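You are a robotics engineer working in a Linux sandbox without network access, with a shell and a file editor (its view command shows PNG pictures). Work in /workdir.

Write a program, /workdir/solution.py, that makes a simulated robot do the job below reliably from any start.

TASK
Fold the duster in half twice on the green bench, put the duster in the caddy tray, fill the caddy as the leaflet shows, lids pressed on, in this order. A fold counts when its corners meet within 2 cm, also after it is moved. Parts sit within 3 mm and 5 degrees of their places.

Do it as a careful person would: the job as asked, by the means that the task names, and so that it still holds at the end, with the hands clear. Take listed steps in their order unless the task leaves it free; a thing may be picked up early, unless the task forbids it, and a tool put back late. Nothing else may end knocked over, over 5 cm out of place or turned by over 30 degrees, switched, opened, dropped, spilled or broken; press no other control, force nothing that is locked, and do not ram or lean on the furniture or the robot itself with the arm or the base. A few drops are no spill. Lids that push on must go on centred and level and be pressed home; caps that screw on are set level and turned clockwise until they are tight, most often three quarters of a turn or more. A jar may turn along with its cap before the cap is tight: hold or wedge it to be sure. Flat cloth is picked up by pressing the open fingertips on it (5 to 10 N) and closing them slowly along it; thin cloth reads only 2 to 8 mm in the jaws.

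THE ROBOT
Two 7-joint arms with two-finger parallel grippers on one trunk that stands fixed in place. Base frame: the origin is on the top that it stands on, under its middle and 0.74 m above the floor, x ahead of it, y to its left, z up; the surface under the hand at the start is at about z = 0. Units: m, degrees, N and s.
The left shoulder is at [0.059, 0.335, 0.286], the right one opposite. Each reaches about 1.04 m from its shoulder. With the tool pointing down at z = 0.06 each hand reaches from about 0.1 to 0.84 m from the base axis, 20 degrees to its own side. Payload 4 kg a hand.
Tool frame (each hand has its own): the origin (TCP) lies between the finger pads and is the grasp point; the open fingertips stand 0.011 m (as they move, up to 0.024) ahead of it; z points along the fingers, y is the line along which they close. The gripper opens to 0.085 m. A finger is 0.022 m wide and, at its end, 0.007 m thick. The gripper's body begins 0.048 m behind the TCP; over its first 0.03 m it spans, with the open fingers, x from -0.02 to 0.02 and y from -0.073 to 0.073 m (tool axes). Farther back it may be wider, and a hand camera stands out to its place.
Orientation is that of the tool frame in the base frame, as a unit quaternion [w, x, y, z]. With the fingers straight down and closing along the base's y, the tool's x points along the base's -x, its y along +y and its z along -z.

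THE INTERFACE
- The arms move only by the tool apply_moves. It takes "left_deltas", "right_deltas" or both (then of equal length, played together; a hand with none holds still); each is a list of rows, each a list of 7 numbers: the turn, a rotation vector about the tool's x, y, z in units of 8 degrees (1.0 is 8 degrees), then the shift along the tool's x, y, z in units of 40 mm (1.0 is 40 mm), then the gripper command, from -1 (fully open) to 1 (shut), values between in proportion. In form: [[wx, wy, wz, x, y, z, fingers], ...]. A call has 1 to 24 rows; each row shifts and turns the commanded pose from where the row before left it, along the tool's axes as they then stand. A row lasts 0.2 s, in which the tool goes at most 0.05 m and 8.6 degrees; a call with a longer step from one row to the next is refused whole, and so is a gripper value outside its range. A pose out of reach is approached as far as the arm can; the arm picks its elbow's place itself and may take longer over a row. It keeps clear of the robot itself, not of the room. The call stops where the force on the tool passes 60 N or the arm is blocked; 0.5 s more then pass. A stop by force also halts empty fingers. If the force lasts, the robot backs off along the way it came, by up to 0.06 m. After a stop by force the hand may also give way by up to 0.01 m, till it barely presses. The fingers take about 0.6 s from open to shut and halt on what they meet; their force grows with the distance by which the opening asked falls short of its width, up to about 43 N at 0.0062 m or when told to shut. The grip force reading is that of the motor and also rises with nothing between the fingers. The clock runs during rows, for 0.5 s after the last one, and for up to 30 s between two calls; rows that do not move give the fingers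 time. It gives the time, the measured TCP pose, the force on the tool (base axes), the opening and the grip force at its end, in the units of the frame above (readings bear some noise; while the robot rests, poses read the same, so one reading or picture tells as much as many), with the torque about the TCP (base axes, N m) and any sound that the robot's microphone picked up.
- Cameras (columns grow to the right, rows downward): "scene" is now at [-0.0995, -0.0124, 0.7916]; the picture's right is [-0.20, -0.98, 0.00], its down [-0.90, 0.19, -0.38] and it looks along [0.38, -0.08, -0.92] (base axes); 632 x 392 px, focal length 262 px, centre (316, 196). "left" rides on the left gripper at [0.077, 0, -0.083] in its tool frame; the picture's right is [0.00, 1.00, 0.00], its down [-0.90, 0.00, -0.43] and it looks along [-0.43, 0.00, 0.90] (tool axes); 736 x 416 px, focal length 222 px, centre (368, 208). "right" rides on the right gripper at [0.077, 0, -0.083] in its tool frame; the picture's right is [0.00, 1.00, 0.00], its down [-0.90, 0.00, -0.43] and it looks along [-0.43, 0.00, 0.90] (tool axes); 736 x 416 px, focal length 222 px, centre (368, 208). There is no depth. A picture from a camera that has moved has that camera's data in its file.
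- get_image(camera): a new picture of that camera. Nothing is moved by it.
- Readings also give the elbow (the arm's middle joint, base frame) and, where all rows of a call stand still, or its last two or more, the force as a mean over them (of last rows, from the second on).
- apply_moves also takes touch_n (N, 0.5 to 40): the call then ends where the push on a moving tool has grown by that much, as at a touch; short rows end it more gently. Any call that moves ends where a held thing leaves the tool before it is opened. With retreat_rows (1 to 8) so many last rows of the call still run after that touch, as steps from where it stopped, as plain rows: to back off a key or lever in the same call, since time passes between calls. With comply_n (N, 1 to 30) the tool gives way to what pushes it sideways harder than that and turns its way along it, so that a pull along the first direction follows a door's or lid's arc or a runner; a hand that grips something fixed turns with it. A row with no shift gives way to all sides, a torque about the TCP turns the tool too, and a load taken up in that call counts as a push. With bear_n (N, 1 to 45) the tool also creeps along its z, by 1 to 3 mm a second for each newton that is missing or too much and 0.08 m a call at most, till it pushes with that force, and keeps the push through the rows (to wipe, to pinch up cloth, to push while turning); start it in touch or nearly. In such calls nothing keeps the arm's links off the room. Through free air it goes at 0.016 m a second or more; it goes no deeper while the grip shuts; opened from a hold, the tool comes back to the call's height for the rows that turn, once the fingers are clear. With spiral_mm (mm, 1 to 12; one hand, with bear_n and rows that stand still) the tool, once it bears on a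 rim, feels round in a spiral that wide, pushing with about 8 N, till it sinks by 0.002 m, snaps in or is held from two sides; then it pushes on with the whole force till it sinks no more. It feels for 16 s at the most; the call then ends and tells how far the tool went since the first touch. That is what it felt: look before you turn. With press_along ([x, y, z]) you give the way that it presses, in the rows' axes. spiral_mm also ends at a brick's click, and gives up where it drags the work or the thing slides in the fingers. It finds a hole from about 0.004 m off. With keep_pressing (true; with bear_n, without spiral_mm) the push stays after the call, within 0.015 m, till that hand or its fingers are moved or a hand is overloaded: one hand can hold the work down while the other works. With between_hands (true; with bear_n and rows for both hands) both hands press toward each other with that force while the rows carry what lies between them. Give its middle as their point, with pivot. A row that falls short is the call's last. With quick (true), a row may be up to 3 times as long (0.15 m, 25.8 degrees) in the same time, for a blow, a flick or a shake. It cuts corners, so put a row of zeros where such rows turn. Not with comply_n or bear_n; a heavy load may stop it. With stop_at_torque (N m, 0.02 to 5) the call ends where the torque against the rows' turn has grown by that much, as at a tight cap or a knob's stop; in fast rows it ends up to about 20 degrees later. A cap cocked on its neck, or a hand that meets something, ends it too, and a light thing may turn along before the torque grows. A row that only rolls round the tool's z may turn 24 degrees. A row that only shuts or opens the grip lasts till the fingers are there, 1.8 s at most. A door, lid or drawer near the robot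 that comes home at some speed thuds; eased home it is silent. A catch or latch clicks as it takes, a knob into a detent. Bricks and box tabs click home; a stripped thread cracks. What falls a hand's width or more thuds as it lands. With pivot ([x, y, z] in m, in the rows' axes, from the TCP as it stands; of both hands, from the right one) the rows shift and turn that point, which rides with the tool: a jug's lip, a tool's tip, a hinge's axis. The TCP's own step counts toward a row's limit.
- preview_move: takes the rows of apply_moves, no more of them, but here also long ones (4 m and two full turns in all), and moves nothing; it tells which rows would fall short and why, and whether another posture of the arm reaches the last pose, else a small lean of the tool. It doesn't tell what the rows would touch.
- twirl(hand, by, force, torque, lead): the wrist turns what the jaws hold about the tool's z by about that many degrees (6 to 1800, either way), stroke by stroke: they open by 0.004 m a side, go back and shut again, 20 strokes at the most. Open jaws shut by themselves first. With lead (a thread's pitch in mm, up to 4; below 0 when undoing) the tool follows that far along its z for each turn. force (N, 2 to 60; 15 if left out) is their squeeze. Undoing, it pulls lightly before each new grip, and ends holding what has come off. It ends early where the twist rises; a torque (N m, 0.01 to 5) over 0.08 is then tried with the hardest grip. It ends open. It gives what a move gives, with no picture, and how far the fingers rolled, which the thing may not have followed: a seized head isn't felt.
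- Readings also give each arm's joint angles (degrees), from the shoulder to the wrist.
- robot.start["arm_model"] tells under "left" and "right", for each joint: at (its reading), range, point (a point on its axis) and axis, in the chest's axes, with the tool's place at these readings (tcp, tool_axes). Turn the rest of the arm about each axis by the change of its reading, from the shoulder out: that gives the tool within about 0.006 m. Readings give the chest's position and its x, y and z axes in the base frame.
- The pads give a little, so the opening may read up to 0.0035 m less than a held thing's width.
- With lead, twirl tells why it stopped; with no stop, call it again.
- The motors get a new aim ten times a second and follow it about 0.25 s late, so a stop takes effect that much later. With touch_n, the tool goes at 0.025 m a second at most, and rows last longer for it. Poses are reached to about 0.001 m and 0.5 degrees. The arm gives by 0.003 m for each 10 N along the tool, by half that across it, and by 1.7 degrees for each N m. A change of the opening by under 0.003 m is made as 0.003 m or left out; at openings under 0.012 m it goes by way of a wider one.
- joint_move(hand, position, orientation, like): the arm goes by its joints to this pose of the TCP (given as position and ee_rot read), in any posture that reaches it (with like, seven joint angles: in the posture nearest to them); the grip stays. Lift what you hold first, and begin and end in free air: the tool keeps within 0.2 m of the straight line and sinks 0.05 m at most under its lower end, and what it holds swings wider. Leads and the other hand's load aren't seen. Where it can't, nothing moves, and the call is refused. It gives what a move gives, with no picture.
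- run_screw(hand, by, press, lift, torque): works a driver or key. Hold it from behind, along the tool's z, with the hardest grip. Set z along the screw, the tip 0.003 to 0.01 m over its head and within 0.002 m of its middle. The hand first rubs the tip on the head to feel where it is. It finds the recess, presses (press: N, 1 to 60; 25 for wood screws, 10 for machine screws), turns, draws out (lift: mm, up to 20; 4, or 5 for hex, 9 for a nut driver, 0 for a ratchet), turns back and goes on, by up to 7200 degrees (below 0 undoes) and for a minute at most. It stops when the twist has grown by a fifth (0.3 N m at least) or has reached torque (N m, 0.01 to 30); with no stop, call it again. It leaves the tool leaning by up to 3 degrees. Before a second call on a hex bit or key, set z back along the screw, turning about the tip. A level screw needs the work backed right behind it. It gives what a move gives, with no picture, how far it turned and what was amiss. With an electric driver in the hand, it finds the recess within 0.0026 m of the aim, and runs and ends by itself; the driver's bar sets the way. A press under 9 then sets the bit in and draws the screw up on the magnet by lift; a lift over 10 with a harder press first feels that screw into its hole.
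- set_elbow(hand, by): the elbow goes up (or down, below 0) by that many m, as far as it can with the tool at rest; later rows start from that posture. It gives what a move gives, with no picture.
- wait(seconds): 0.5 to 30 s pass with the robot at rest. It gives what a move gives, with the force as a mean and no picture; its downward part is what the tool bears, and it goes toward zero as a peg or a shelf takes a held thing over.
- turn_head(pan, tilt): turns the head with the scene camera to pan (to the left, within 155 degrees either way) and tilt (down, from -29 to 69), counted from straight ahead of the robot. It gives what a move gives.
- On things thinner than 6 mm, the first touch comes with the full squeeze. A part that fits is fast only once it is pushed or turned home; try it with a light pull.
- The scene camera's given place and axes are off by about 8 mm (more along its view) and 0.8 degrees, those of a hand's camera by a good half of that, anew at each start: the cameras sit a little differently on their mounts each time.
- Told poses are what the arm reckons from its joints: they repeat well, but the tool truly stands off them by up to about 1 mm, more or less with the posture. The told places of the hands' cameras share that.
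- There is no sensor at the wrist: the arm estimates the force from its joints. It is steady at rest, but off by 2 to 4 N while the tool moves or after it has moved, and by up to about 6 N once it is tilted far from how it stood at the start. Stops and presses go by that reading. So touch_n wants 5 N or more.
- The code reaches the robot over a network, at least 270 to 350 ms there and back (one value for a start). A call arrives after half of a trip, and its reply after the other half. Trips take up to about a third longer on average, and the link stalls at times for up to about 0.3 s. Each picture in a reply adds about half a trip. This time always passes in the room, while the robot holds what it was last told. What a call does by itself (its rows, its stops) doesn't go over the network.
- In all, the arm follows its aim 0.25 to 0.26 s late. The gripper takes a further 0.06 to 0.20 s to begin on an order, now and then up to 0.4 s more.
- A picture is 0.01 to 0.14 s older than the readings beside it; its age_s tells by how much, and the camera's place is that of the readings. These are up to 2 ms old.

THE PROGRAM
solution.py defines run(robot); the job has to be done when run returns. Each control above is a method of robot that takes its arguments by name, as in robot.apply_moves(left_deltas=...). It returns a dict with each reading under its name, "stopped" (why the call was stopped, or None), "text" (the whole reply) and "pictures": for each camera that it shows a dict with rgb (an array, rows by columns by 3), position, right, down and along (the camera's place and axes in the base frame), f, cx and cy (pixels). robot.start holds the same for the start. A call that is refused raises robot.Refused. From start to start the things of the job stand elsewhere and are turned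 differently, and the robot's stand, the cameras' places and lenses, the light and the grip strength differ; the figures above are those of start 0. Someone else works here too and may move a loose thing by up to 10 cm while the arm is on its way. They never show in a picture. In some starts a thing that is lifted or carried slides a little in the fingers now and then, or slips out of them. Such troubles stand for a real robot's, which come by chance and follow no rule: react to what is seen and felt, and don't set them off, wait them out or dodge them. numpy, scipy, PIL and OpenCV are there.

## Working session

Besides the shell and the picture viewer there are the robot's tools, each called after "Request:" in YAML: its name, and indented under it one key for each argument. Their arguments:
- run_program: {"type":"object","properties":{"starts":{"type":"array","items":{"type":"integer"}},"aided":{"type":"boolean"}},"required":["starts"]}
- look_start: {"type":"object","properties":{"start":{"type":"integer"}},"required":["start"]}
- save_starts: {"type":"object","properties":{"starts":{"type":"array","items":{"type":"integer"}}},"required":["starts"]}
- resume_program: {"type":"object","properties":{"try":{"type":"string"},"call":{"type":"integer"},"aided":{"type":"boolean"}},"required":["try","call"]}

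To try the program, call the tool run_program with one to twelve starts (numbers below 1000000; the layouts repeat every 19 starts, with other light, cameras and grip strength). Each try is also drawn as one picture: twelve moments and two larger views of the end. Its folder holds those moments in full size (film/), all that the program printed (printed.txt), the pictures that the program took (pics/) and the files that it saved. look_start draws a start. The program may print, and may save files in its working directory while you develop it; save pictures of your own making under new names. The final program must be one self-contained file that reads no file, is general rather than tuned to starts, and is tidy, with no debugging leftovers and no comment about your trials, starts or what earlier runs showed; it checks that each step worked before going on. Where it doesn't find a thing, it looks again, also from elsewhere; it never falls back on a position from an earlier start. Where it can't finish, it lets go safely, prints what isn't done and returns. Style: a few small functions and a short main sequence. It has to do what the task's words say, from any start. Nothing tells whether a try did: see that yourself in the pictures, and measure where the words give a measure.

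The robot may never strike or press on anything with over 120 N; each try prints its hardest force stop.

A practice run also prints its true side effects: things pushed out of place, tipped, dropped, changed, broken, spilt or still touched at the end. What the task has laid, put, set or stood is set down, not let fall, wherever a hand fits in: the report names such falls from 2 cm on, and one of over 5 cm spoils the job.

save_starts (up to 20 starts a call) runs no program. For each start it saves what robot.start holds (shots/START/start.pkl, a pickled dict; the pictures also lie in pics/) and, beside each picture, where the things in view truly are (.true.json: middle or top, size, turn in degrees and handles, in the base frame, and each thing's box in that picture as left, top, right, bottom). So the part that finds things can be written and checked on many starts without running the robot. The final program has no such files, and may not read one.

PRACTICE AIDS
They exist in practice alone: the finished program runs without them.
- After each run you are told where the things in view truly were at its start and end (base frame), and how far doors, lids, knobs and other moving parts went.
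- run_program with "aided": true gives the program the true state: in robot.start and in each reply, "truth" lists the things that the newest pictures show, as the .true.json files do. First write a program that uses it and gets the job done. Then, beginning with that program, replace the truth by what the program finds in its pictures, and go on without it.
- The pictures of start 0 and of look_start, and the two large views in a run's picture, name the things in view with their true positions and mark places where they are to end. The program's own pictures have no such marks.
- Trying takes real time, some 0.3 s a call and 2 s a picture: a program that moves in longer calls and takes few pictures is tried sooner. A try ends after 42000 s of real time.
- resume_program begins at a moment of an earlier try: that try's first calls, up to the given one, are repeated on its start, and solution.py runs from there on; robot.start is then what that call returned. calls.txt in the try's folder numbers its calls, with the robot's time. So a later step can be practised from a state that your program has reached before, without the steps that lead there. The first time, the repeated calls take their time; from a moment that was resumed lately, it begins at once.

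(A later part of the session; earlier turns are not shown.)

```bash
cd /workdir && cat dev/t_zoom.py dev/t_film.py dev/t_views.py dev/rec.py; ls runs/029_start41 runs/029_start41/pics | head -20; for s in 41 46 47 49 51 38 45; do echo "== $s"; dev/cl.sh 029 $s 60 200 | grep -B3 -A1 -m2 "L 4" | tail -6; done
```

```text
# t_zoom.py RUN x0,y0,x1,y1 scale cols S:calls ...
import sys; sys.path.insert(0,'/workdir/dev')
from t_top import *
x0,y0,x1,y1=map(int,sys.argv[2].split(',')); k=float(sys.argv[3]); out=[]
for arg in sys.argv[5:]:
    run,cs=arg.split(':'); r=Rec(ns,f'runs/{sys.argv[1]}_start{run}'); want=set()
    for c in cs.split(','): a=c.split('-'); want|=set(range(int(a[0]),int(a[-1])+1))
    for x in r.shots:
        if x['call'] in want:
            im=cv2.resize(cv2.imread(x['file'])[y0:y1,x0:x1],None,fx=k,fy=k,interpolation=cv2.INTER_CUBIC); im=(255*(im/255.)**.75).astype(np.uint8); cv2.putText(im,f"{run}/{x['call']} {x['cam']}",(3,14),0,.5,(255,255,255),1); out.append(im)
cv2.imwrite('v/a.png',grid(out,min(len(out),int(sys.argv[4]))))
# t_film.py run_dir calls... : crops of the pictures taken at these calls (a-b ranges too)
import sys; sys.path.insert(0,'/workdir/dev')
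from t_top import *
out=[]
for arg in sys.argv[2:]:
    run,cs=arg.split(':'); r=Rec(ns,f'runs/{sys.argv[1]}_start{run}'); want=set()
    for c in cs.split(','): a=c.split('-'); want|=set(range(int(a[0]),int(a[-1])+1))
    for x in r.shots:
        if x['call'] in want:
            im=cv2.imread(x['file'])[30:350,368-170:368+170].copy(); cv2.putText(im,f"{run}/{x['call']} {x['cam']}",(3,14),0,.5,(255,255,255),1); out.append(im)
cv2.imwrite('v/a.png',grid(out,min(len(out),5)))
# montage of all overviews of runs: t_views.py run starts...
import sys; sys.path.insert(0,'/workdir/dev')
from t_top import *
import re
out=[]
for s in sys.argv[2].split(','):
    run=f'runs/{sys.argv[1]}_start{s}'; r=Rec(ns,run)
    calls_=[int(m) for m in re.findall(r'VIEW (\d+)',open(run+'/log.txt').read())]
    if len(sys.argv)>3: calls_=calls_[slice(*[int(x) if x else None for x in sys.argv[3].split(':')])]
    for n in calls_:
        I=[i for i,x in enumerate(r.shots) if x['cam']=='left' and x['call']<=n][-2:]
        P=[r.pic(i) for i in I]; d=[t for t in r.shots[I[-1]]['truth'] if t['name']=='duster']
        if not d: continue
        d=d[0]; V=TopView(P,d['centre']); out.append(show(V,P[1:],d['own_corners'],text=f'{s}/{n}'))
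cv2.imwrite('v/a.png',grid(out[:20],int(sys.argv[4]) if len(sys.argv)>4 else 5))
# recorded pictures of a run, as Picture objects
import sys,glob,json,pickle,cv2,numpy as np; sys.path.insert(0,'/workdir/dev')
from off import load_src
from mont import mont
def calls(run):
    f=open(run+'/calls.pkl','rb'); out=[]
    try:
        while True: out.append(pickle.load(f))
    except (EOFError,pickle.UnpicklingError): return out
class Stub:
    def __init__(s,start): s.start=start
class Rec:
    def __init__(s,ns,run):
        s.ns=ns; s.run=run; s.calls=calls(run); st=s.calls[0][2]; st.setdefault('arm_model',pickle.load(open('/workdir/shots/0/start.pkl','rb'))['arm_model']); s.rig=ns['Rig'](Stub(st)); s.shots=[]; files=sorted(f for f in glob.glob(run+'/pics/*.png') if '/000_' not in f); files=files[len(files)-sum(c[0]=='get_image' for c in s.calls):]; k=0; state=st; s.truth={}
        for i,(n,kw,d) in enumerate(s.calls):
            if 'left_position' in d: state=d
            t=d.get('truth') or []; t=t['things'] if isinstance(t,dict) else t
            for x in t:
                if 'centre' in x: s.truth.setdefault((x['name'],tuple(x['centre'])),x)
            if n=='get_image': s.shots.append(dict(cam=kw['camera'],file=files[k],state=state,meta=d['cams'][kw['camera']],truth=t,call=i)); k+=1
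    def pic(s,i):
        x=s.shots[i]; s.rig.state=x['state']; return s.ns['picture_of'](s.rig,x['cam'],dict(x['meta'],rgb=cv2.imread(x['file'])[:,:,::-1]))
    def pics(s,cam): return [s.pic(i) for i,x in enumerate(s.shots) if x['cam']==cam]
    def true(s,name): return [t for t in s.truth.values() if t['name']==name]
def bgr(p,scale=1):
    im=np.clip(p.rgb[:,:,::-1]*170,0,255).astype(np.uint8)
    return cv2.resize(im,None,fx=scale,fy=scale,interpolation=cv2.INTER_CUBIC) if scale!=1 else im.copy()
def dots(im,px,col,scale=1,r=1):
    for u,v in (np.asarray(px).reshape(-1,2)+.5)*scale-.5:
        if -50<u<9000 and -50<v<9000: cv2.circle(im,(int(round(u*4)),int(round(v*4))),r*4,col,-1,cv2.LINE_AA if r>1 else 8,2)
def draw(ns,im,p,shape,frame,col=(255,0,255),scale=1,r=1):
    e=shape.edges(ns['apply'](np.linalg.inv(frame),p.camera[:3,3]))[0]; dots(im,p.project(ns['apply'](frame,e)),col,scale,r)
PAL={'green':(60,120,60),'grey':(170,170,170),'wood':(70,130,190),'amber':(0,140,255),'yellow':(0,255,255),'blue':(255,80,0),'cream':(230,255,255),'red':(0,0,255),'brown':(30,50,110),'black':(0,0,0),'metal':(255,200,200),'gold':(0,200,200)}
def classes(ns,p): 
    im=(np.einsum('chw,ck->hwk',p.chances,np.array([PAL.get(c,(0,0,0)) for c in ns['COLOURS']],np.float32))+(1-p.chance(*[c for c in ns['COLOURS'] if c in PAL]))[...,None]*[255,0,255]).clip(0,255).astype(np.uint8); return im
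def calibrated(ns,s,run=None,hands=('right',)):
    r=Rec(ns,run or f'runs/013_start{s}'); rig=r.rig; rig.room=ns['find_room']([r.pic(0)]); out={}
    for h in hands:
        I=[i for i,x in enumerate(r.shots) if x['cam']==h]
        if not run: I=I[:1]+I[2:] if h=='right' else I[1:4]
        P=[];T=[]
        for i in I: P.append(r.pic(i)); T.append(rig.tool(h))
        ns['calibrate'](rig,h,P,T,.02 if h=='right' else .002); out[h]=P
    return r,out
runs/029_start41:
calls.pkl
calls.txt
film
film.png
log.txt
pics
printed.txt
solution.py

runs/029_start41/pics:
000_left.json
000_left.png
000_right.json
000_right.png
000_scene.json
000_scene.png
001_scene.json
001_scene.png
002_scene.json
== 41
hung 123 [.43,.43] [[-7,22,34],[7,14,31],[5,24,28],[-6,21,29]]
laid 125 [.41,.43] [[-132,28,6],[-120,27,1],[-130,31,3],[-132,29,5]]
VIEW 134 L 4 [319,319] [146,151,147,149] bl [2,3,3,1] w 1 hem 6 o.26 GAP 13 [[-2,-3,6],[10,-4,1],[0,0,3],[-2,-2,5]]
laid 146 [.41] [[-102,145,24],[-92,151,19],[-100,149,21],[-102,147,23]]
VIEW 155 L 4 [379,86] [150,150,148,148] bl [2,4,7,5] w 3 hem 10 o.26 GAP 12 [[-1,-5,24],[8,1,19],[0,0,21],[-2,-3,23]]
VIEW 171 [445,501] [145,108,117,221] bl [26,10,10,2] w 26 hem 5 o.24 GAP 80 [[-25,12,1],[51,36,1],[0,0,1],[-8,-5,1]]
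== 46
hung 114 [.48,.32] [[-6,13,35],[7,16,32],[7,18,29],[-4,19,28]]
laid 116 [.48,.32] [[-133,25,5],[-121,27,1],[-133,26,1],[-135,26,3]]
VIEW 125 L 4 [343,316] [146,152,148,150] bl [2,3,4,3] w 1 hem 7 o.26 GAP 14 [[0,-1,5],[12,1,1],[0,0,1],[-2,0,3]]
laid 136 [.4] [[-94,148,28],[-84,152,26],[-94,152,26],[-96,150,26]]
VIEW 144 L 4 [433,86] [153,145,147,152] bl [1,4,6,10] w 5 hem 11 o.26 GAP 12 [[0,-4,27],[10,0,25],[0,0,26],[-2,-2,26]]
VIEW 160 [402,431] [231,154,213,122] bl [19,23,23,30] w 21 hem 52 o.34 3-64 2h3 3h2
== 47
hung 120 [.53,.32] [[-4,15,32],[9,15,30],[2,14,24],[-3,15,24]]
laid 122 [.53,.27] [[-132,29,5],[-120,26,1],[-135,22,2],[-136,26,4]]
VIEW 131 L 4 [317,317] [150,154,147,152] bl [4,3,3,3] w 1 hem 7 o.26 GAP 17 [[2,7,5],[15,4,1],[0,0,2],[-2,4,4]]
laid 143 [.61] [[-102,149,24],[-92,151,19],[-105,147,21],[-106,148,23]]
VIEW 152 L 4 [376,88] [152,156,146,150] bl [2,7,8,5] w 4 hem 10 o.26 GAP 15 [[3,2,24],[13,4,19],[0,0,21],[-1,1,23]]
VIEW 168 [425,525] [99,155,100,150] bl [10,8,7,2] w 4 hem 3 o.18 GAP 62 [[-7,25,1],[33,-22,1],[0,0,1],[1,4,1]]
== 49
hung 119 [.53,.47] [[-8,23,33],[12,14,30],[13,19,27],[-2,19,28]]
laid 121 [.53,.47] [[-131,27,15],[-121,27,1],[-133,28,1],[-134,26,5]]
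VIEW 130 L 4 [318,317] [146,153,148,151] bl [3,3,4,3] w 1 hem 7 o.27 GAP 18 [[1,-1,15],[12,-1,1],[0,0,1],[-1,-2,5]]
laid 142 [.47] [[-106,145,31],[-99,150,19],[-110,148,20],[-109,146,23]]
VIEW 151 L 4 [375,87] [153,156,148,151] bl [2,6,6,4] w 3 hem 10 o.27 GAP 15 [[4,-3,31],[11,2,19],[0,0,20],[0,-2,23]]
VIEW 167 [418,528] [108,143,115,151] bl [9,5,9,3] w 4 hem 5 o.18 2-33 1-76
== 51
hung 117 [.4,.32] [[-15,16,32],[12,11,37],[6,19,25],[-3,21,28]]
laid 119 [.36,.32] [[-132,25,4],[-118,15,1],[-133,25,1],[-134,26,3]]
VIEW 128 L 4 [344,316] [145,150,148,151] bl [2,1,5,3] w 1 hem 8 o.26 GAP 20 [[1,0,4],[16,-10,1],[0,0,1],[0,1,3]]
laid 139 [.4] [[-100,142,23],[-87,148,19],[-102,145,19],[-102,144,21]]
VIEW 147 L 4 [431,82] [152,150,146,150] bl [2,7,6,8] w 3 hem 11 o.26 GAP 16 [[2,-3,23],[15,3,19],[0,0,19],[0,-1,21]]
VIEW 163 [447,493] [155,138,112,164] bl [17,11,6,9] w 10 hem 11 o.23 GAP 69 [[-22,19,3],[40,-12,1],[0,0,1],[-14,-12,29]]
== 38
pinched 112 [.45,.32] [[-109,-79,3],[75,105,3],[79,111,1],[-108,-80,1]]
hung 115 [.4,.32] [[-6,25,35],[8,17,31],[4,24,27],[-7,23,29]]
laid 117 [.4,.32] [[-132,26,5],[-118,28,1],[-134,25,2],[-134,25,4]]
VIEW 126 L 4 [346,317] [147,151,145,151] bl [3,4,2,4] w 1 hem 6 o.27 GAP 17 [[2,1,5],[16,2,1],[0,0,2],[0,-1,4]]
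laid 137 [.35] [[-108,141,24],[-102,144,19],[-113,142,21],[-112,140,23]]
VIEW 145 L 4 [426,82] [147,158,146,147] bl [2,3,5,5] w 4 hem 9 o.27 GAP 12 [[5,-1,25],[11,2,19],[0,0,21],[0,-1,23]]
== 45
pinched 113 [.4,.27] [[-109,-79,3],[77,106,3],[79,111,1],[-107,-78,1]]
hung 116 [.4,.27] [[-1,24,36],[15,16,32],[14,20,28],[3,19,29]]
laid 118 [.4,.27] [[-133,27,4],[-118,28,1],[-132,28,1],[-133,25,3]]
VIEW 127 L 4 [346,317] [147,151,148,150] bl [3,3,3,3] w 1 hem 6 o.27 GAP 15 [[-1,-1,4],[14,0,1],[0,0,1],[-1,-3,3]]
laid 138 [.45] [[-109,144,24],[-100,149,19],[-111,147,20],[-111,144,22]]
VIEW 146 L 4 [427,85] [146,157,148,148] bl [2,3,4,4] w 4 hem 9 o.27 GAP 12 [[2,-3,24],[11,2,19],[0,0,20],[0,-3,22]]
```

```bash
cd /workdir && python3 dev/t_zoom.py 029 220,90,520,330 1.3 4 41:154-155 46:143-144 47:152 49:151 51:147 38:145
```

```text
(no output)
```

View /workdir/v/a.png

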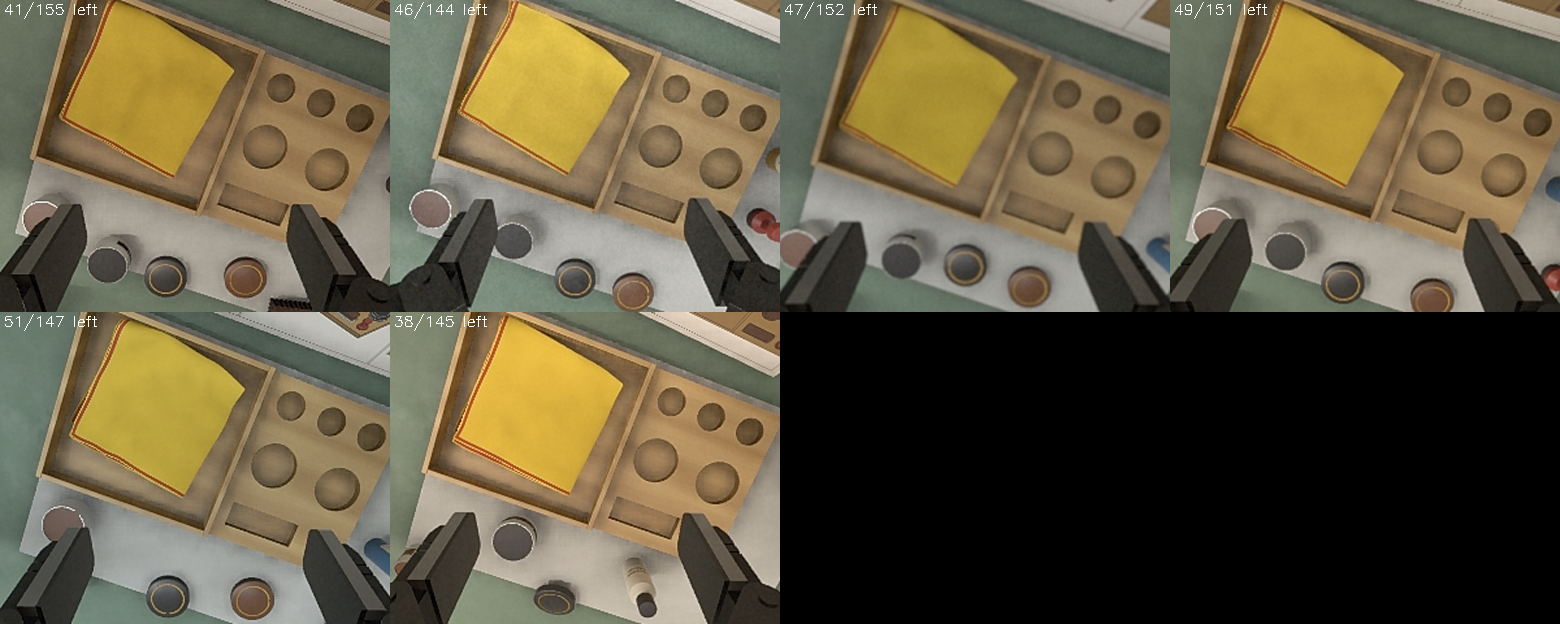

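```bash
cd /workdir && cat dev/t_top.py; for s in 38 39 41 44 45 46 47 48 49 51 54 56; do echo "== $s"; dev/cl.sh 029 $s 80 150 | awk '{print} /L 2/{exit}' | grep -E "^VIEW|^drag|TROUB|^hung 0" | tail -7; done
```

```text
import sys; sys.path.insert(0,'/workdir/dev')
from rec import *
ns=load_src(); globals().update({k:v for k,v in ns.items() if k[:2]!='__'})
def show(V,pics,truth=None,half=.19,scale=1,text=''):
    st=np.arange(half,-half,-.001/scale); g=np.stack(np.meshgrid(st,st,[0],indexing='ij'),-1)[:,:,0]+level(V.middle,V.origin[2])
    im=np.mean([sample(bgr(p),p.project(g)) for p in pics],0).astype(np.uint8); px=lambda P:(half-(np.array(P)-V.middle)[...,[1,0]])*1000*scale
    dots(im,px(V.outline[::6]),(255,255,255))
    if truth is not None:
        for k,q in enumerate(px(truth)): dots(im,q,(255,0,255),r=2); cv2.putText(im,f'{k}:{truth[k][2]*1000:.0f}',tuple((q+[3,-3+8*(k%2)]).astype(int)),0,.35,(255,0,255),1)
    for c in V.corners:
        for s in c.sides: cv2.line(im,tuple(px(c.point).astype(int)),tuple(px(c.point+.02*s).astype(int)),(255,0,0) if c.hemmed else (255,255,0),2)
    cv2.putText(im,f'{text} {(V.size*1000).round()} w{V.waviness*1000:.0f} h{V.hem_depth()*1000:.0f}',(3,12),0,.42,(255,255,255),1); return im
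def grid(ims,n):
    ims=ims+[ims[0]*0]*(-len(ims)%n); return np.vstack([np.hstack(ims[i:i+n]) for i in range(0,len(ims),n)])
if __name__=='__main__':
    out=[]
    for run in sorted(glob.glob('runs/013_start*'))+sorted(glob.glob('runs/012_start[0125]')):
        r=Rec(ns,run); I=[i for i,x in enumerate(r.shots) if x['cam']=='left' and x['meta']['position'][2]>.3 and x['meta']['position'][1]>.2]
        if not I: continue
        r.pic(I[0])
        for i in I[-1:] if '013' in run else I:
            p=r.pic(i); d=[t for t in r.shots[i]['truth'] if t['name']=='duster'][0]; V=TopView([p],d['centre']); out.append(show(V,[p],d['own_corners'],text=run[5:]))
            print(run[5:],[((np.array(c.info[0])*100).astype(int).tolist(),round(c.info[1]),round(1000*norm(c.point-d['own_corners']).min())) for c in V.free_corners()])
    cv2.imwrite('v/a.png',grid(out[:20],5))
== 38
VIEW 30 [378,525] [167,107,157,171] bl [32,1,15,0] w 17 hem 41 o.25 0-23 3h2 2-52
drag [408,436] [650,350]
VIEW 46 [509,448] [197,280,174,263] bl [15,26,28,5] w 23 hem 14 o.58 0h4 3h2 1h3
hung 0.150 0.244 -1 60 [.25,.27] [[26,-260,250],[-8,17,255],[-27,21,61],[15,-263,61]]
VIEW 70 [429,454] [287,248,293,245] bl [2,7,2,2] w 5 hem 6 o.83 off [34,44,1,1] z[1,1,1,1]
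VIEW 94 L 2 [384,391] [150,295,144,292] bl [1,6,2,1] w 3 hem 6 o.52 GAP [5,4] z[3,3,1,1]
== 39
VIEW 33 [395,513] [23,188,215,149] bl [1,3,43,15] w 17 hem 44 o.2 3h3 2-96 1-4
drag [439,427] [650,350]
VIEW 48 [486,442] [177,248,175,334] bl [18,26,12,48] w 20 hem 29 o.48 0h4 3h1 1h2
hung 0.150 0.244 -1 62 [.23,.21] [[21,-271,252],[-11,20,256],[-12,17,47],[53,-263,47]]
VIEW 72 [441,452] [283,247,294,251] bl [4,2,2,3] w 5 hem 6 o.84 off [29,37,2,3] z[1,1,1,2]
VIEW 96 L 2 [383,441] [149,294,146,291] bl [2,4,3,1] w 3 hem 4 o.52 GAP [2,3] z[3,3,1,1]
== 41
VIEW 35 [347,521] [138,144,178,163] bl [27,8,57,1] w 28 hem 37 o.23 3h2 2-31 1-52
drag [402,448] [650,350]
VIEW 50 [489,436] [193,276,148,280] bl [17,36,15,5] w 25 hem 21 o.53 0-39 0h3 3-56 3h2 1h1
hung 0.150 0.244 -1 64 [.32,.2] [[-13,-269,268],[-9,17,254],[-21,31,65],[13,-250,58]]
VIEW 74 [422,456] [292,252,291,256] bl [0,14,2,3] w 9 hem 4 o.87 off [11,17,3,3] z[1,1,1,1]
VIEW 101 L 2 [382,441] [149,295,144,294] bl [1,5,1,1] w 2 hem 6 o.51 GAP [6,3] z[3,3,1,1]
== 44
VIEW 30 [366,520] [176,109,155,191] bl [39,10,15,1] w 25 hem 33 o.25 3-66 3h3 2-31
drag [424,444] [650,350]
VIEW 44 [504,444] [191,277,162,266] bl [18,36,10,11] w 26 hem 18 o.55 0-38 0h3 3h3 1h2
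hung 0.150 0.244 -1 59 [.22,.33] [[12,-273,261],[-7,20,254],[-27,4,48],[50,-266,63]]
VIEW 69 [434,452] [278,255,295,241] bl [4,0,3,3] w 2 hem 5 o.82 off [6,42,2,2] z[1,1,1,1]
VIEW 93 L 2 [385,442] [147,297,148,288] bl [0,6,6,2] w 4 hem 8 o.51 GAP [5,9] z[12,3,1,3]
== 45
VIEW 32 [422,461] [213,95,130,204] bl [68,8,12,6] w 23 hem 38 o.25 3h2 2-50
drag [444,372] [650,350]
VIEW 47 [513,422] [190,272,156,261] bl [13,32,30,2] w 24 hem 10 o.52 1h2 0h3 3h2 3-35
hung 0.150 0.244 -1 61 [.25,.2] [[23,-267,250],[-16,19,258],[-17,16,47],[33,-268,50]]
VIEW 71 [443,449] [285,253,292,252] bl [2,2,2,3] w 3 hem 5 o.84 off [38,16,3,2] z[1,1,1,2]
VIEW 95 L 2 [385,387] [294,149,293,147] bl [4,4,3,3] w 3 hem 4 o.52 GAP [2,3] z[3,3,1,1]
== 46
VIEW 30 [340,537] [177,108,167,162] bl [37,4,15,1] w 18 hem 41 o.25 3h3 2-40
drag [349,443] [650,350]
VIEW 44 [512,441] [170,268,218,244] bl [3,11,25,1] w 24 hem 10 o.58 0-39 0h4 3h3 1h2
hung 0.150 0.244 -1 59 [.24,.2] [[23,-277,253],[-5,18,254],[-11,24,50],[37,-266,45]]
VIEW 69 [437,456] [285,254,295,246] bl [3,2,3,2] w 6 hem 6 o.85 off [27,42,0,2] z[2,1,1,3]
VIEW 93 L 2 [383,442] [148,299,148,290] bl [2,6,5,2] w 2 hem 8 o.52 GAP [5,4] z[2,4,4,1]
== 47
VIEW 33 [391,524] [213,135,77,164] bl [46,16,11,9] w 21 hem 31 o.22 3h3
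drag [445,451] [650,350]
VIEW 48 [491,445] [175,210,215,318] bl [17,29,7,41] w 22 hem 29 o.49 0h3 3h3 1h2
hung 0.150 0.244 -1 62 [.21,.21] [[23,-268,253],[-19,21,261],[-12,24,47],[48,-261,48]]
VIEW 72 [441,452] [283,261,293,247] bl [3,5,2,3] w 12 hem 5 o.86 off [26,17,1,2] z[2,1,3,1]
VIEW 99 L 2 [381,441] [148,297,147,293] bl [3,4,5,1] w 3 hem 6 o.51 GAP [5,3] z[2,4,1,1]
== 48
VIEW 31 [444,509] [41,158,204,174] bl [0,9,18,38] w 20 hem 25 o.22 3h3 2-83 1-48 1-21
drag [470,423] [650,350]
VIEW 45 [523,456] [186,232,206,243] bl [2,11,35,0] w 28 hem 15 o.54 0h4 3h2 1h2
hung 0.150 0.244 -1 59 [.25,.15] [[-12,-270,262],[-3,17,252],[-14,15,45],[48,-265,52]]
VIEW 69 [433,448] [283,247,293,283] bl [2,1,1,3] w 8 hem 4 o.88 off [8,35,2,0] z[1,1,6,2]
VIEW 93 L 2 [383,389] [298,150,289,147] bl [4,5,2,0] w 2 hem 7 o.51 GAP [5,4] z[3,2,1,1]
== 49
VIEW 30 [387,479] [165,213,117,120] bl [2,42,9,12] w 22 hem 38 o.25 0-16 3h2 2-80
drag [386,387] [650,350]
VIEW 44 [490,428] [195,254,168,276] bl [10,19,33,1] w 27 hem 14 o.54 0h2 3-54 1h2
hung 0.150 0.244 -1 60 [.27,.25] [[21,-271,257],[-7,18,254],[-38,12,52],[37,-262,55]]
VIEW 70 [437,452] [282,252,294,253] bl [0,3,2,4] w 2 hem 4 o.84 off [32,45,2,0] z[6,1,1,1]
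VIEW 97 L 2 [383,441] [149,297,147,290] bl [1,5,3,1] w 2 hem 6 o.51 GAP [4,9] z[10,3,1,2]
== 51
VIEW 33 [452,515] [49,147,199,168] bl [1,10,20,38] w 19 hem 47 o.21 3h3 2-94 1-5
drag [481,427] [650,350]
VIEW 48 [533,458] [192,276,143,256] bl [7,31,26,3] w 22 hem 11 o.5 0h3 3h2 1h1
hung 0.150 0.244 -1 62 [.23,.23] [[28,-271,255],[-2,14,253],[-37,7,50],[45,-263,55]]
VIEW 72 [439,457] [281,254,294,247] bl [3,0,2,2] w 2 hem 13 o.84 off [31,42,1,2] z[1,1,1,3]
VIEW 96 L 2 [383,392] [147,299,148,290] bl [1,5,6,3] w 3 hem 8 o.51 GAP [7,5] z[2,3,1,1]
== 54
hung 0.209 0.209 -1 90 [.22,.22] [[32,-220,249],[-17,-2,250],[0,4,45],[43,-233,54]]
VIEW 100 [441,466] [254,252,302,258] bl [1,8,9,5] w 14 hem 4 o.8 0-42 3h2 2h3 1-42
hung 0.249 0.244 1 113 [.19,.3] [[37,-275,62],[6,4,51],[0,22,249],[51,-258,258]]
VIEW 123 [526,451] [294,254,290,282] bl [4,4,1,9] w 5 hem 4 o.91 off [2,4,19,5] z[1,6,1,1]
hung 0.254 0.244 -1 137 [.22,.19] [[37,-258,244],[-17,19,254],[-17,16,47],[36,-265,47]]
VIEW 147 [438,453] [286,253,294,254] bl [2,4,3,4] w 3 hem 5 o.84 off [44,22,1,0] z[1,1,1,1]
VIEW 171 L 2 [384,390] [148,299,149,293] bl [2,3,8,2] w 3 hem 7 o.51 GAP [28,5] z[3,23,3,1]
== 56
drag [412,296] [280,230]
VIEW 142 [406,360] [278,251,295,250] bl [1,20,3,2] w 14 hem 6 o.83 off [4,51,39,28] z[1,1,2,2]
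drag [540,502] [650,560]
VIEW 157 [507,439] [269,253,300,245] bl [1,12,6,2] w 8 hem 5 o.82 off [3,42,43,40] z[1,1,2,2]
hung 0.230 0.244 -1 171 [.4,.19] [[28,-249,248],[4,-20,271],[-9,30,52],[31,-259,57]]
VIEW 181 [437,460] [282,256,297,254] bl [1,14,4,5] w 6 hem 4 o.84 off [38,49,3,1] z[2,2,1,1]
VIEW 205 L 2 [384,441] [146,295,147,294] bl [2,4,3,2] w 2 hem 10 o.52 GAP [35,2] z[3,3,2,1]
```

```bash
cd /workdir && cat > dev/t_at.py <<'E'
# t_at.py RUN cols S:call ... : top views at these VIEW calls
import sys; sys.path.insert(0,'/workdir/dev')
from t_top import *
out=[]
for arg in sys.argv[3:]:
    s,cs=arg.split(':'); r=Rec(ns,f'runs/{sys.argv[1]}_start{s}')
    for n in map(int,cs.split(',')):
        I=[i for i,x in enumerate(r.shots) if x['cam']=='left' and x['call']<=n][-2:]
        P=[r.pic(i) for i in I]; d=[t for t in r.shots[I[-1]]['truth'] if t['name']=='duster'][0]
        V=TopView(P,d['centre']); out.append(show(V,P[1:],d['own_corners'],text=f'{s}/{n}'))
cv2.imwrite('v/a.png',grid(out,int(sys.argv[2])))
E
python3 dev/t_at.py 029 4 38:30,46,70 44:69 54:147,171 56:181,205
```

```text
(no output)
```

View /workdir/v/a.png

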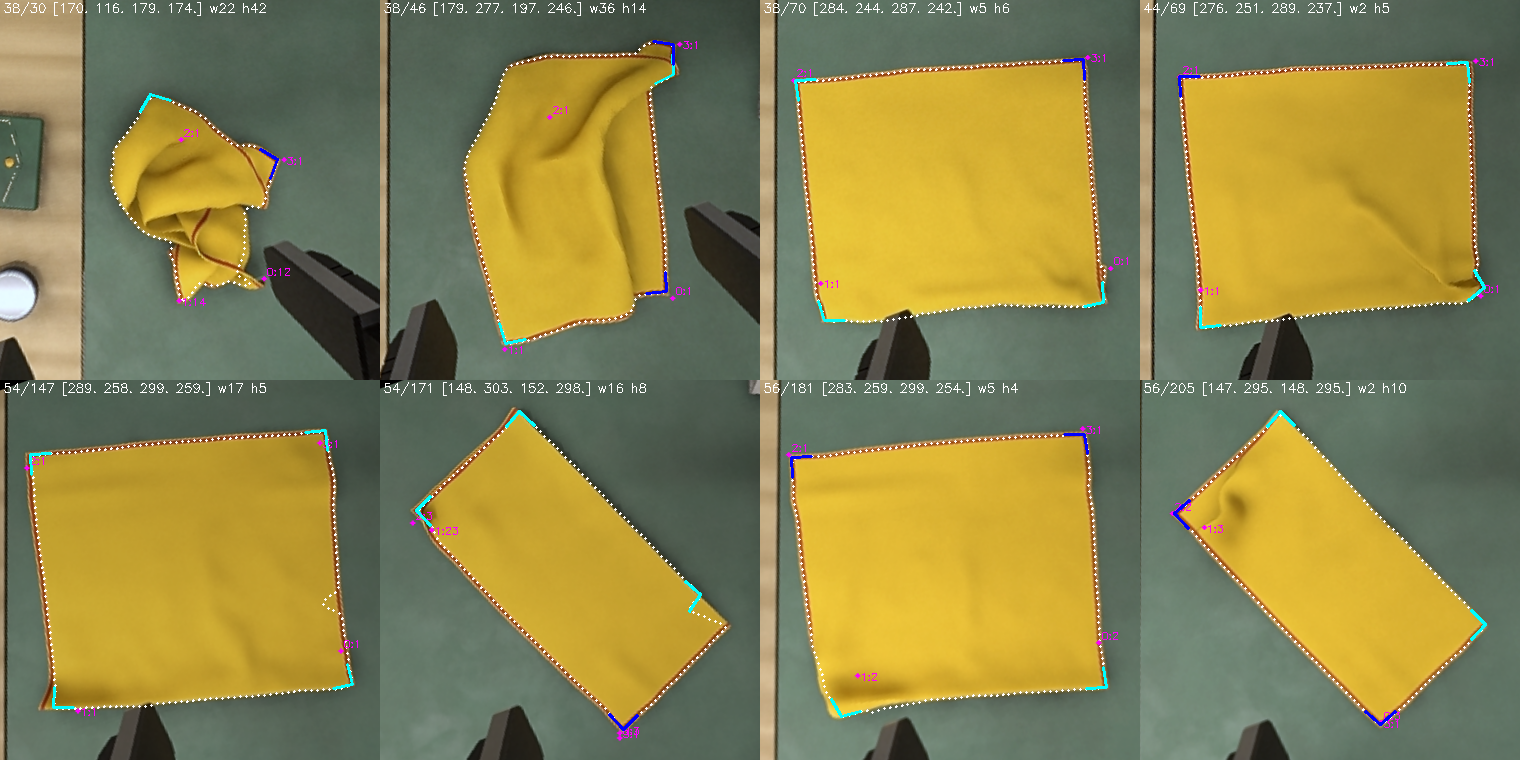

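```bash
cd /workdir && for s in 39 44 46 49; do echo "== $s"; dev/cl.sh 029 $s 200 130 | awk '/L 2/{on=1} on' | grep -E "^VIEW|^drag|TROUB|^hung 0|no room" | head -14; done
```

```text
== 39
VIEW 96 L 2 [383,441] [149,294,146,291] bl [2,4,3,1] w 3 hem 4 o.52 GAP [2,3] z[3,3,1,1]
VIEW 128 [321,323] [170,163,144,153] bl [7,29,2,4] w 21 hem 22 o.28 GAP 37 [[29,22,1],[14,4,1],[0,0,1],[-1,0,3]]
drag [390,241] [650,350]
VIEW 143 [547,344] [161,146,149,162] bl [22,4,3,3] w 18 hem 24 o.29 GAP 37 [[3,35,1],[4,14,1],[0,0,1],[2,-2,4]]
drag [541,447] [650,560]
TROUBLE the left arm has no clear way to [0.57 0.35 0.25]
== 44
VIEW 93 L 2 [385,442] [147,297,148,288] bl [0,6,6,2] w 4 hem 8 o.51 GAP [5,9] z[12,3,1,3]
TROUBLE the fingers hold only one layer of the duster
VIEW 121 [390,440] [146,294,148,265] bl [2,10,11,1] w 7 hem 13 o.49 3-140 2-143 2h3 3h2
hung 0.246 0.244 -1 135 [.3,.96] [[16,-255,242],[-6,-12,258],[-15,6,247],[-28,-150,85]]
VIEW 145 [384,447] o.41 0-42 2-80 2-15
drag [476,477] [650,560]
VIEW 160 [563,522] o.47 0-29 2-96
drag [519,372] [280,230]
VIEW 175 [383,350] o.51 0-29 2-61 1-38
drag [463,473] [650,560]
VIEW 190 [542,460] [309,117,278,136] bl [3,22,1,27] w 17 hem 16 o.43 0-30 0-71 2-64 1-29
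drag [416,356] [260,350]
VIEW 204 [412,409] o.51 2-56 1-27 1-31 0-30
drag [505,551] [650,560]
== 46
VIEW 93 L 2 [383,442] [148,299,148,290] bl [2,6,5,2] w 2 hem 8 o.52 GAP [5,4] z[2,4,4,1]
VIEW 125 L 4 [343,316] [146,152,148,150] bl [2,3,4,3] w 1 hem 7 o.26 GAP 14 [[0,-1,5],[12,1,1],[0,0,1],[-2,0,3]]
VIEW 144 L 4 [433,86] [153,145,147,152] bl [1,4,6,10] w 5 hem 11 o.26 GAP 12 [[0,-4,27],[10,0,25],[0,0,26],[-2,-2,26]]
VIEW 160 [402,431] [231,154,213,122] bl [19,23,23,30] w 21 hem 52 o.34 3-64 2h3 3h2
drag [393,292] [420,230]
VIEW 175 [409,375] [274,123,246,140] bl [40,19,30,34] w 29 hem 50 o.36 3h2 2-115 2h2
hung 0.195 0.244 -1 189 [.24,.84] [[-21,26,186],[7,-210,228],[29,-259,251],[15,-44,162]]
VIEW 199 [365,471] [316,121,244,152] bl [31,10,27,2] w 21 hem 23 o.38 2h3
drag [361,301] [420,230]
VIEW 214 [394,395] [317,121,260,157] bl [36,12,15,1] w 24 hem 23 o.41 2-28 2-3 0h2
drag [478,299] [650,350]
VIEW 229 [499,398] [269,197,293,272] bl [1,7,5,16] w 10 hem 16 o.75 2h3 2-27 0h4 3-85
drag [357,481] [280,560]
VIEW 244 [414,472] [283,194,299,272] bl [7,5,4,16] w 10 hem 16 o.77 2-29 0h4
== 49
VIEW 97 L 2 [383,441] [149,297,147,290] bl [1,5,3,1] w 2 hem 6 o.51 GAP [4,9] z[10,3,1,2]
VIEW 130 L 4 [318,317] [146,153,148,151] bl [3,3,4,3] w 1 hem 7 o.27 GAP 18 [[1,-1,15],[12,-1,1],[0,0,1],[-1,-2,5]]
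VIEW 151 L 4 [375,87] [153,156,148,151] bl [2,6,6,4] w 3 hem 10 o.27 GAP 15 [[4,-3,31],[11,2,19],[0,0,20],[0,-2,23]]
VIEW 167 [418,528] [108,143,115,151] bl [9,5,9,3] w 4 hem 5 o.18 2-33 1-76
drag [491,481] [650,350]
VIEW 182 [571,406] [126,160,137,142] bl [4,7,18,2] w 3 hem 8 o.23 2-78 1-87
drag [627,487] [650,560]
VIEW 199 L 4 [604,492] [131,153,141,143] bl [6,3,20,1] w 4 hem 8 o.24 GAP 108 [[-23,69,2],[55,-6,1],[0,0,1],[-3,38,1]]
drag [681,435] [650,350]
VIEW 218 L 4 [600,417] [144,157,139,139] bl [5,6,16,1] w 3 hem 9 o.25 GAP 111 [[7,25,16],[58,-72,1],[0,0,1],[11,20,12]]
drag [675,479] [650,560]
TROUBLE the left arm has no clear way to [0.58 0.34 0.25]
```

```bash
cd /workdir && cat > dev/seq.py <<'E'
# seq.py RUN [starts] : one line per try with the course of the cloth work
import sys,re,glob
for run in sorted(glob.glob(f'runs/{sys.argv[1]}_start*'),key=lambda r:int(r.split('start')[1])):
    s=run.split('start')[1]
    if sys.argv[2:] and s not in sys.argv[2:]: continue
    out=[]
    for l in open(run+'/log.txt'):
        l=l.strip()
        if m:=re.match(r'VIEW (\d+) t \d+ L (\w+)(.*)',l):
            o=re.search(r'open ([\d.]+)',l); g=re.search(r'GAP (\S+)',l)
            out.append(f"{m[1]}:"+(f"L{m[2]}" if m[2]!='None' else '')+(f"g{g[1]}" if g else o[1][1:] if o and o[1][0]=='0' else o[1] if o else ''))
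        elif l.startswith('drag'): out.append('d')
        elif l.startswith('hung 0'): out.append('S')
        elif l.startswith('ACT'): out.append(l[4:])
        elif l.startswith(('TROUBLE','END','CRASH')): out.append('!'+' '.join(l.split()[2:6]))
    out=[x for i,x in enumerate(out) if not i or x!=out[i-1]]
    print(s,' '.join(out)[:700])
E
python3 dev/seq.py 029 41 44 46 47 51 54 56
```

```text
41 
44 
46 
47 
51 
54 
56 
```

```bash
cd /workdir && cat dev/lg.sh; head -c 600 runs/029_start41/log.txt; cat dev/devlib.py | head -60
```

```text
#!/bin/bash
# lg.sh run start : compact log
sed -E 's/^\[ *[0-9]+\] //; s/np.float64//g; s/; the commanded pose is now the measured one//; s/, /,/g' runs/$1_start$2/log.txt | cut -c1-${3:-120}
[   47]   calibrate right [-5.7, -5.1, -0.3, 2.5, 0.2, 6.1, 8.8, 3.1, -4.2] [0.86, 0.77, 0.51, 0.83, 0.81]
[   50]   caddy [0.0, 0.0, 0.1] [1067.0, 1305.0]
[   90]   survey 19 []
[  111]   calibrate left [-1.5, -1.3, 0.2, 3.2, 0.5, -3.2, -3.0, -5.5, -1.6] [0.84, 0.77]
[  126] VIEW 35 t 102 L None [347,521] [138,144,178,163] bl [27,8,57,1] w 28 hem 37 open 0.23 3h2 2-31 1-52
[  126]   drag [402,448] [650,350]
[  131]   agree 0.99
[  158]     slid 43 [0.0] [[-275,3,1],[-309,164,1],[-79,87,1],[9,5,1]]
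[  168] VIEW 50 t 127 L None [489,436] [193,276,148,280] bl [17,36,15,5] w 25 hem 21 open 0.53 0import pickle, time, sys
_T0=time.time()
_LOG=open('log.txt','w') if __name__!='__main__' else sys.stdout
def log(*a):
    print(f'[{time.time()-_T0:5.0f}]',*[np.round(x,4).tolist() if isinstance(x,(np.ndarray,np.floating,float)) else x for x in a],file=_LOG,flush=True)
class Spy:
    def __init__(s,robot):
        s._r=robot; s.start=robot.start; s.Refused=robot.Refused; s.n=0; s.truth=robot.start.get('truth'); s.f=open('calls.pkl','wb'); s.t=0
        pickle.dump(('start',{},{k:v for k,v in robot.start.items() if k!='pictures'}),s.f)
    def __getattr__(s,n):
        def f(**kw):
            s.n+=1
            r=getattr(s._r,n)(**kw)
            s.t=r.get('time_s',s.t)
            if 'truth' in r and r['pictures']: s.truth=r['truth']
            d={k:v for k,v in r.items() if k!='pictures'}; d['cams']={c:{k:v for k,v in p.items() if k!='rgb'} for c,p in r['pictures'].items()}
            pickle.dump((n,kw,d),s.f); s.f.flush()
            if r.get('stopped') and 'as much' not in r['stopped']: log('  call',s.n,r['stopped'])
            for k,v in r.items():
                if 'sound' in k or 'heard' in k or 'out of reach' in k: log('  call',s.n,k,v)
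            return r
        return f
def true_things(rig,name):
    T=rig.robot.truth; T=T['things'] if isinstance(T,dict) else T
    return [t for t in T if t['name']==name]
def true_duster(rig,cam='scene',tag=''):
    rig.robot.get_image(camera=cam); t=true_things(rig,'duster')
    if t:
        C=np.array(t[0]['own_corners']); log(tag,'call',rig.robot.n,'t',rig.robot.t,'duster',t[0]['own_corners'],t[0]['lies_open'],t[0]['top_z']); return C
def info(rig,h,tag=''):
    L=rig.state; log(tag,h,'call',rig.robot.n,'t',L['time_s'],'p',L[h+'_position'],'F',L[h+'_wrist_force'],'w',L[h+'_grip_width'],'g',L[h+'_gripper_force'],'J',L[h+'_joint angles'])
```

```bash
cd /workdir && sed -i "s/l=l.strip()/l=re.sub(r'^\\\\[ *\\\\d+\\\\]','',l).strip()/" dev/seq.py && python3 dev/seq.py 029 41 44 46 47 51 54 56
```

```text
41 35:.23 d 50:.53 S 74:.87 101:L2g[6,3] 134:L4g13 155:L4g12 171:g80 d 186:.3 d 201:.38 d 221:.38 d 236:.39 d 251:.41 S !hand out of reach, !right arm has no !duster is not folded
44 30:.25 d 44:.55 S 69:.82 93:L2g[5,9] !fingers hold only one 121:.49 S 145:.41 d 160:.47 d 175:.51 d 190:.43 d 204:.51 d 218:.49 d 233:.48 d 248:.45 d 262:.51 d 276:.48 d 291:.48 d 306:.44 d 321:.44 d 336:.42 d 351:.5 d 367:.52 d 382:.47 d 397:.49 d 412:.43 d 427:.43 d 442:.43 d 457:.49 d 472:.43 d 487:.43 d 502:.43 d !duster is not folded
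46 30:.25 d 44:.58 S 69:.85 93:L2g[5,4] 125:L4g14 144:L4g12 160:.34 d 175:.36 S 199:.38 d 214:.41 d 229:.75 d 244:.77 d 259:.78 d 274:.93 d 289:.93 d 304:.95 328:.52 d 343:.53 d 358:.52 d 373:.53 S 398:.49 d 412:.49 d 426:.52 d 440:.51 d 454:.53 d 468:.52 d 482:.53 d 496:.52 d 510:.53 d 524:.52 d !duster is not folded
47 33:.22 d 48:.49 S 72:.86 99:L2g[5,3] 131:L4g17 152:L4g15 168:g62 d 183:g65 d 198:L4g50 d !left arm has no !duster is not folded
51 33:.21 d 48:.5 S 72:.84 96:L2g[7,5] 128:L4g20 147:L4g16 163:g69 d 178:g68 d 193:.25 d 208:.26 d 223:.26 d 238:.26 S 263:.21 d 278:.33 d 293:.34 S 317:.41 d 332:.44 d 347:.49 d 362:.5 d 377:.51 S 402:.41 d 417:.5 d 432:.5 d 447:.52 d 461:.52 d 476:.51 d 491:.51 d 506:.51 d 521:.51 d 536:.51 d !duster is not folded
54 29:.2 d 43:.46 d 59:.65 d 74:.85 S 100:.8 S 123:.91 S 147:.84 171:L2g[28,5] 203:L4g50 222:L4g15 !in row 12 (right !in row 5 (right
56 33:.2 d 48:.43 d 63:.46 d 78:.51 S 104:.77 S 127:.79 d 142:.83 d 157:.82 S 181:.84 205:L2g[35,2] 237:L4g18 256:L4g14 272:.31 d 287:.52 S 312:.67 S 337:.86 d 351:.96 d 366:.96 390:.49 S 414:.34 d 429:.35 d 444:.37 d 459:.37 d 474:.37 d 489:.37 d 504:.37 d 519:.37 d 534:.37 d 549:.37 d 564:.38 d !duster is not folded
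```

```bash
cd /workdir && cp src/85_cloth.py dev/old_85_v8.py && cp src/80_cloth_see.py dev/old_80_v8.py && cat dev/build.sh dev/ed.py dev/dry.sh dev/t_dry.py
```

```text
#!/bin/bash
cd /workdir; cat $(ls src/*.py | grep -v 99_) dev/devlib.py "$@" > solution.py; python3 -m py_compile solution.py
python3 dev/dups.py; python3 -m pyflakes solution.py 2>/dev/null | grep -i undefined; true
def sub(p,*pairs):
    p=p if '/' in p else [f for f in __import__('glob').glob('/workdir/src/*.py') if p in f][0]
    s=open(p).read()
    for a,b in zip(pairs[::2],pairs[1::2]):
        assert s.count(a)==1,(p,a,s.count(a)); s=s.replace(a,b)
    open(p,'w').write(s)
#!/bin/bash
cd /workdir; (python3 dev/t_dry.py ${1:-0 1 3 4 5 2} > /tmp/a.txt 2>&1 & python3 dev/t_dry.py ${2:-6 7 8 9 10 11} > /tmp/b.txt 2>&1; wait; cat /tmp/a.txt /tmp/b.txt | grep -vE "HERE|frame [0-9]|TRY|agree|VIEW|drag|draw|spread|pinched|shut|stow|fold_|  t " | cut -c1-200)
import os,sys,time; sys.path.insert(0,'/workdir/dev')
from off import *; from truth_tab import truth
import cv2
for s in map(int,sys.argv[1:]):
    ns=load_src('/workdir/dev/notes.py','/workdir/dev/why.py'); globals().update({k:v for k,v in ns.items() if k[:2]!='__'})
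    f=Fake(ns,s); f.truth=None; T=truth(s); c=level([t for t in T if t['name']=='care caddy'][0]['centre']); L=[t for t in T if t['name']=='caddy leaflet'][0]['centre'][1]-c[1]
    rig=Rig(f); f.rig=rig; rig.folded=False; rig.room=Room(pose(c),pose(c),(L-.225,L+.225)); cy=c[1]
    W=lambda h:max(rig.state[h+'_grip_width'],.004); rig.width=W
    def rect(x,y,a,b,ang=5): return np.array([x,cy+y,.002])+np.array([[a,b,0],[-a,b,0],[-a,-b,0],[a,-b,0]])/2@turn(Z,ang).T
    d=[t for t in T if t['name']=='duster'][0]['centre']; S={'poly':rect(d[0],d[1]-cy,.09,.16,20)}
    def look(rig,h):
        tool=rig.tool(h); cam=tool@pose(CAMERA,np.transpose([[0,1,0],unit([-.9,0,-.43]),unit([-.43,0,.9])]))
        p=Picture(np.zeros((416,736,3),np.float32)+np.float32([.5,.58,.5]),cam,222,np.array([367.5,207.5]),np.pad(np.ones((412,732),np.uint8),2)); Q=S['poly']; m=Q.mean(0)
        for ins,col in ((0,(1.15,.92,.25)),(.002,(.85,.27,.2)),(.007,(1.15,.92,.25))):
            R=Q+unit(m-Q)*ins+(ins>.005)*S.get('closed',0*X)*.008; R=np.concatenate([np.linspace(a,b,30) for a,b in zip(R,np.roll(R,1,0))]); R=R[(R-cam[:3,3])@cam[:3,2]>.02]
            cv2.fillPoly(p.rgb,[(p.project(R)*8).astype(np.int32)],col,8,3)
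        for piece in hand_hulls(W(h)): cv2.fillConvexPoly(p.free,cv2.convexHull(p.project(apply(tool,piece)).clip(-9000,9000).astype(np.int32)),0)
        return p
    ns['look']=look
    def wrap(name,after,before=None):
        g=ns[name]
        def w(*a,**k):
            t=f.t; t0=time.time()
            if before: before(*a)
            r=g(*a,**k); after(*a); print('  ',name,round(f.t-t),'s, cpu',round(time.time()-t0,1)); return r
        ns[name]=w
    wrap('draw_out',lambda *a:S.update(poly=rect(.53,.43,.24,.18,8)))
    S['n']=0
    def sp(*a): S['n']+=1; S.update(poly=rect(.445,.455,.24,.288) if S['n']==1 else rect(.545,.46,.288,.288))
    wrap('spread',sp)
    wrap('fold_once',lambda *a:S.update(poly=rect(.383,min(.4,.243-cy)+.042,.288,.144,45),closed=heading(-45)))
    wrap('fold_again',lambda *a:S.update(poly=rect((c[0]+.39)/2-.06,.315,.144,.144,88),closed=1.4*heading(-47)))
    wrap('stow',lambda *a:S.update(poly=rect(c[0],.079,.144,.144,0)+.02*Z))
    nb=ns['neighbours']; ns['neighbours']=lambda v,h:[p for p in nb(v,h) if S['n']!=1 or min(p[0].point[0],p[1].point[0])>v.middle[0]] if np.ptp(S['poly'][:,0])>.2 else []
    def stop(rig): raise SystemError
    ns['put_down']=stop; print('start',s,c)
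    rig.glide({h:[pose(level(rig.tool(h)[:3,3],.24),downward())] for h in HANDS}); rig.travel('left',pose(c+[-.02,.5,.2],downward(0,-15)))
    stand_back(rig,-.3); [view(rig,'left',p) for p in SURVEY['left']]; m=np.array([.39,cy+.5,0]); rig.travel('left',pose(m+[0,-.06,.25],downward(200,-15))); print('  t',f.t)
    try: ns['do_duster'](rig,m)
    except (Trouble,SystemError) as e: print('END',e)
    print('  t',f.t)
```

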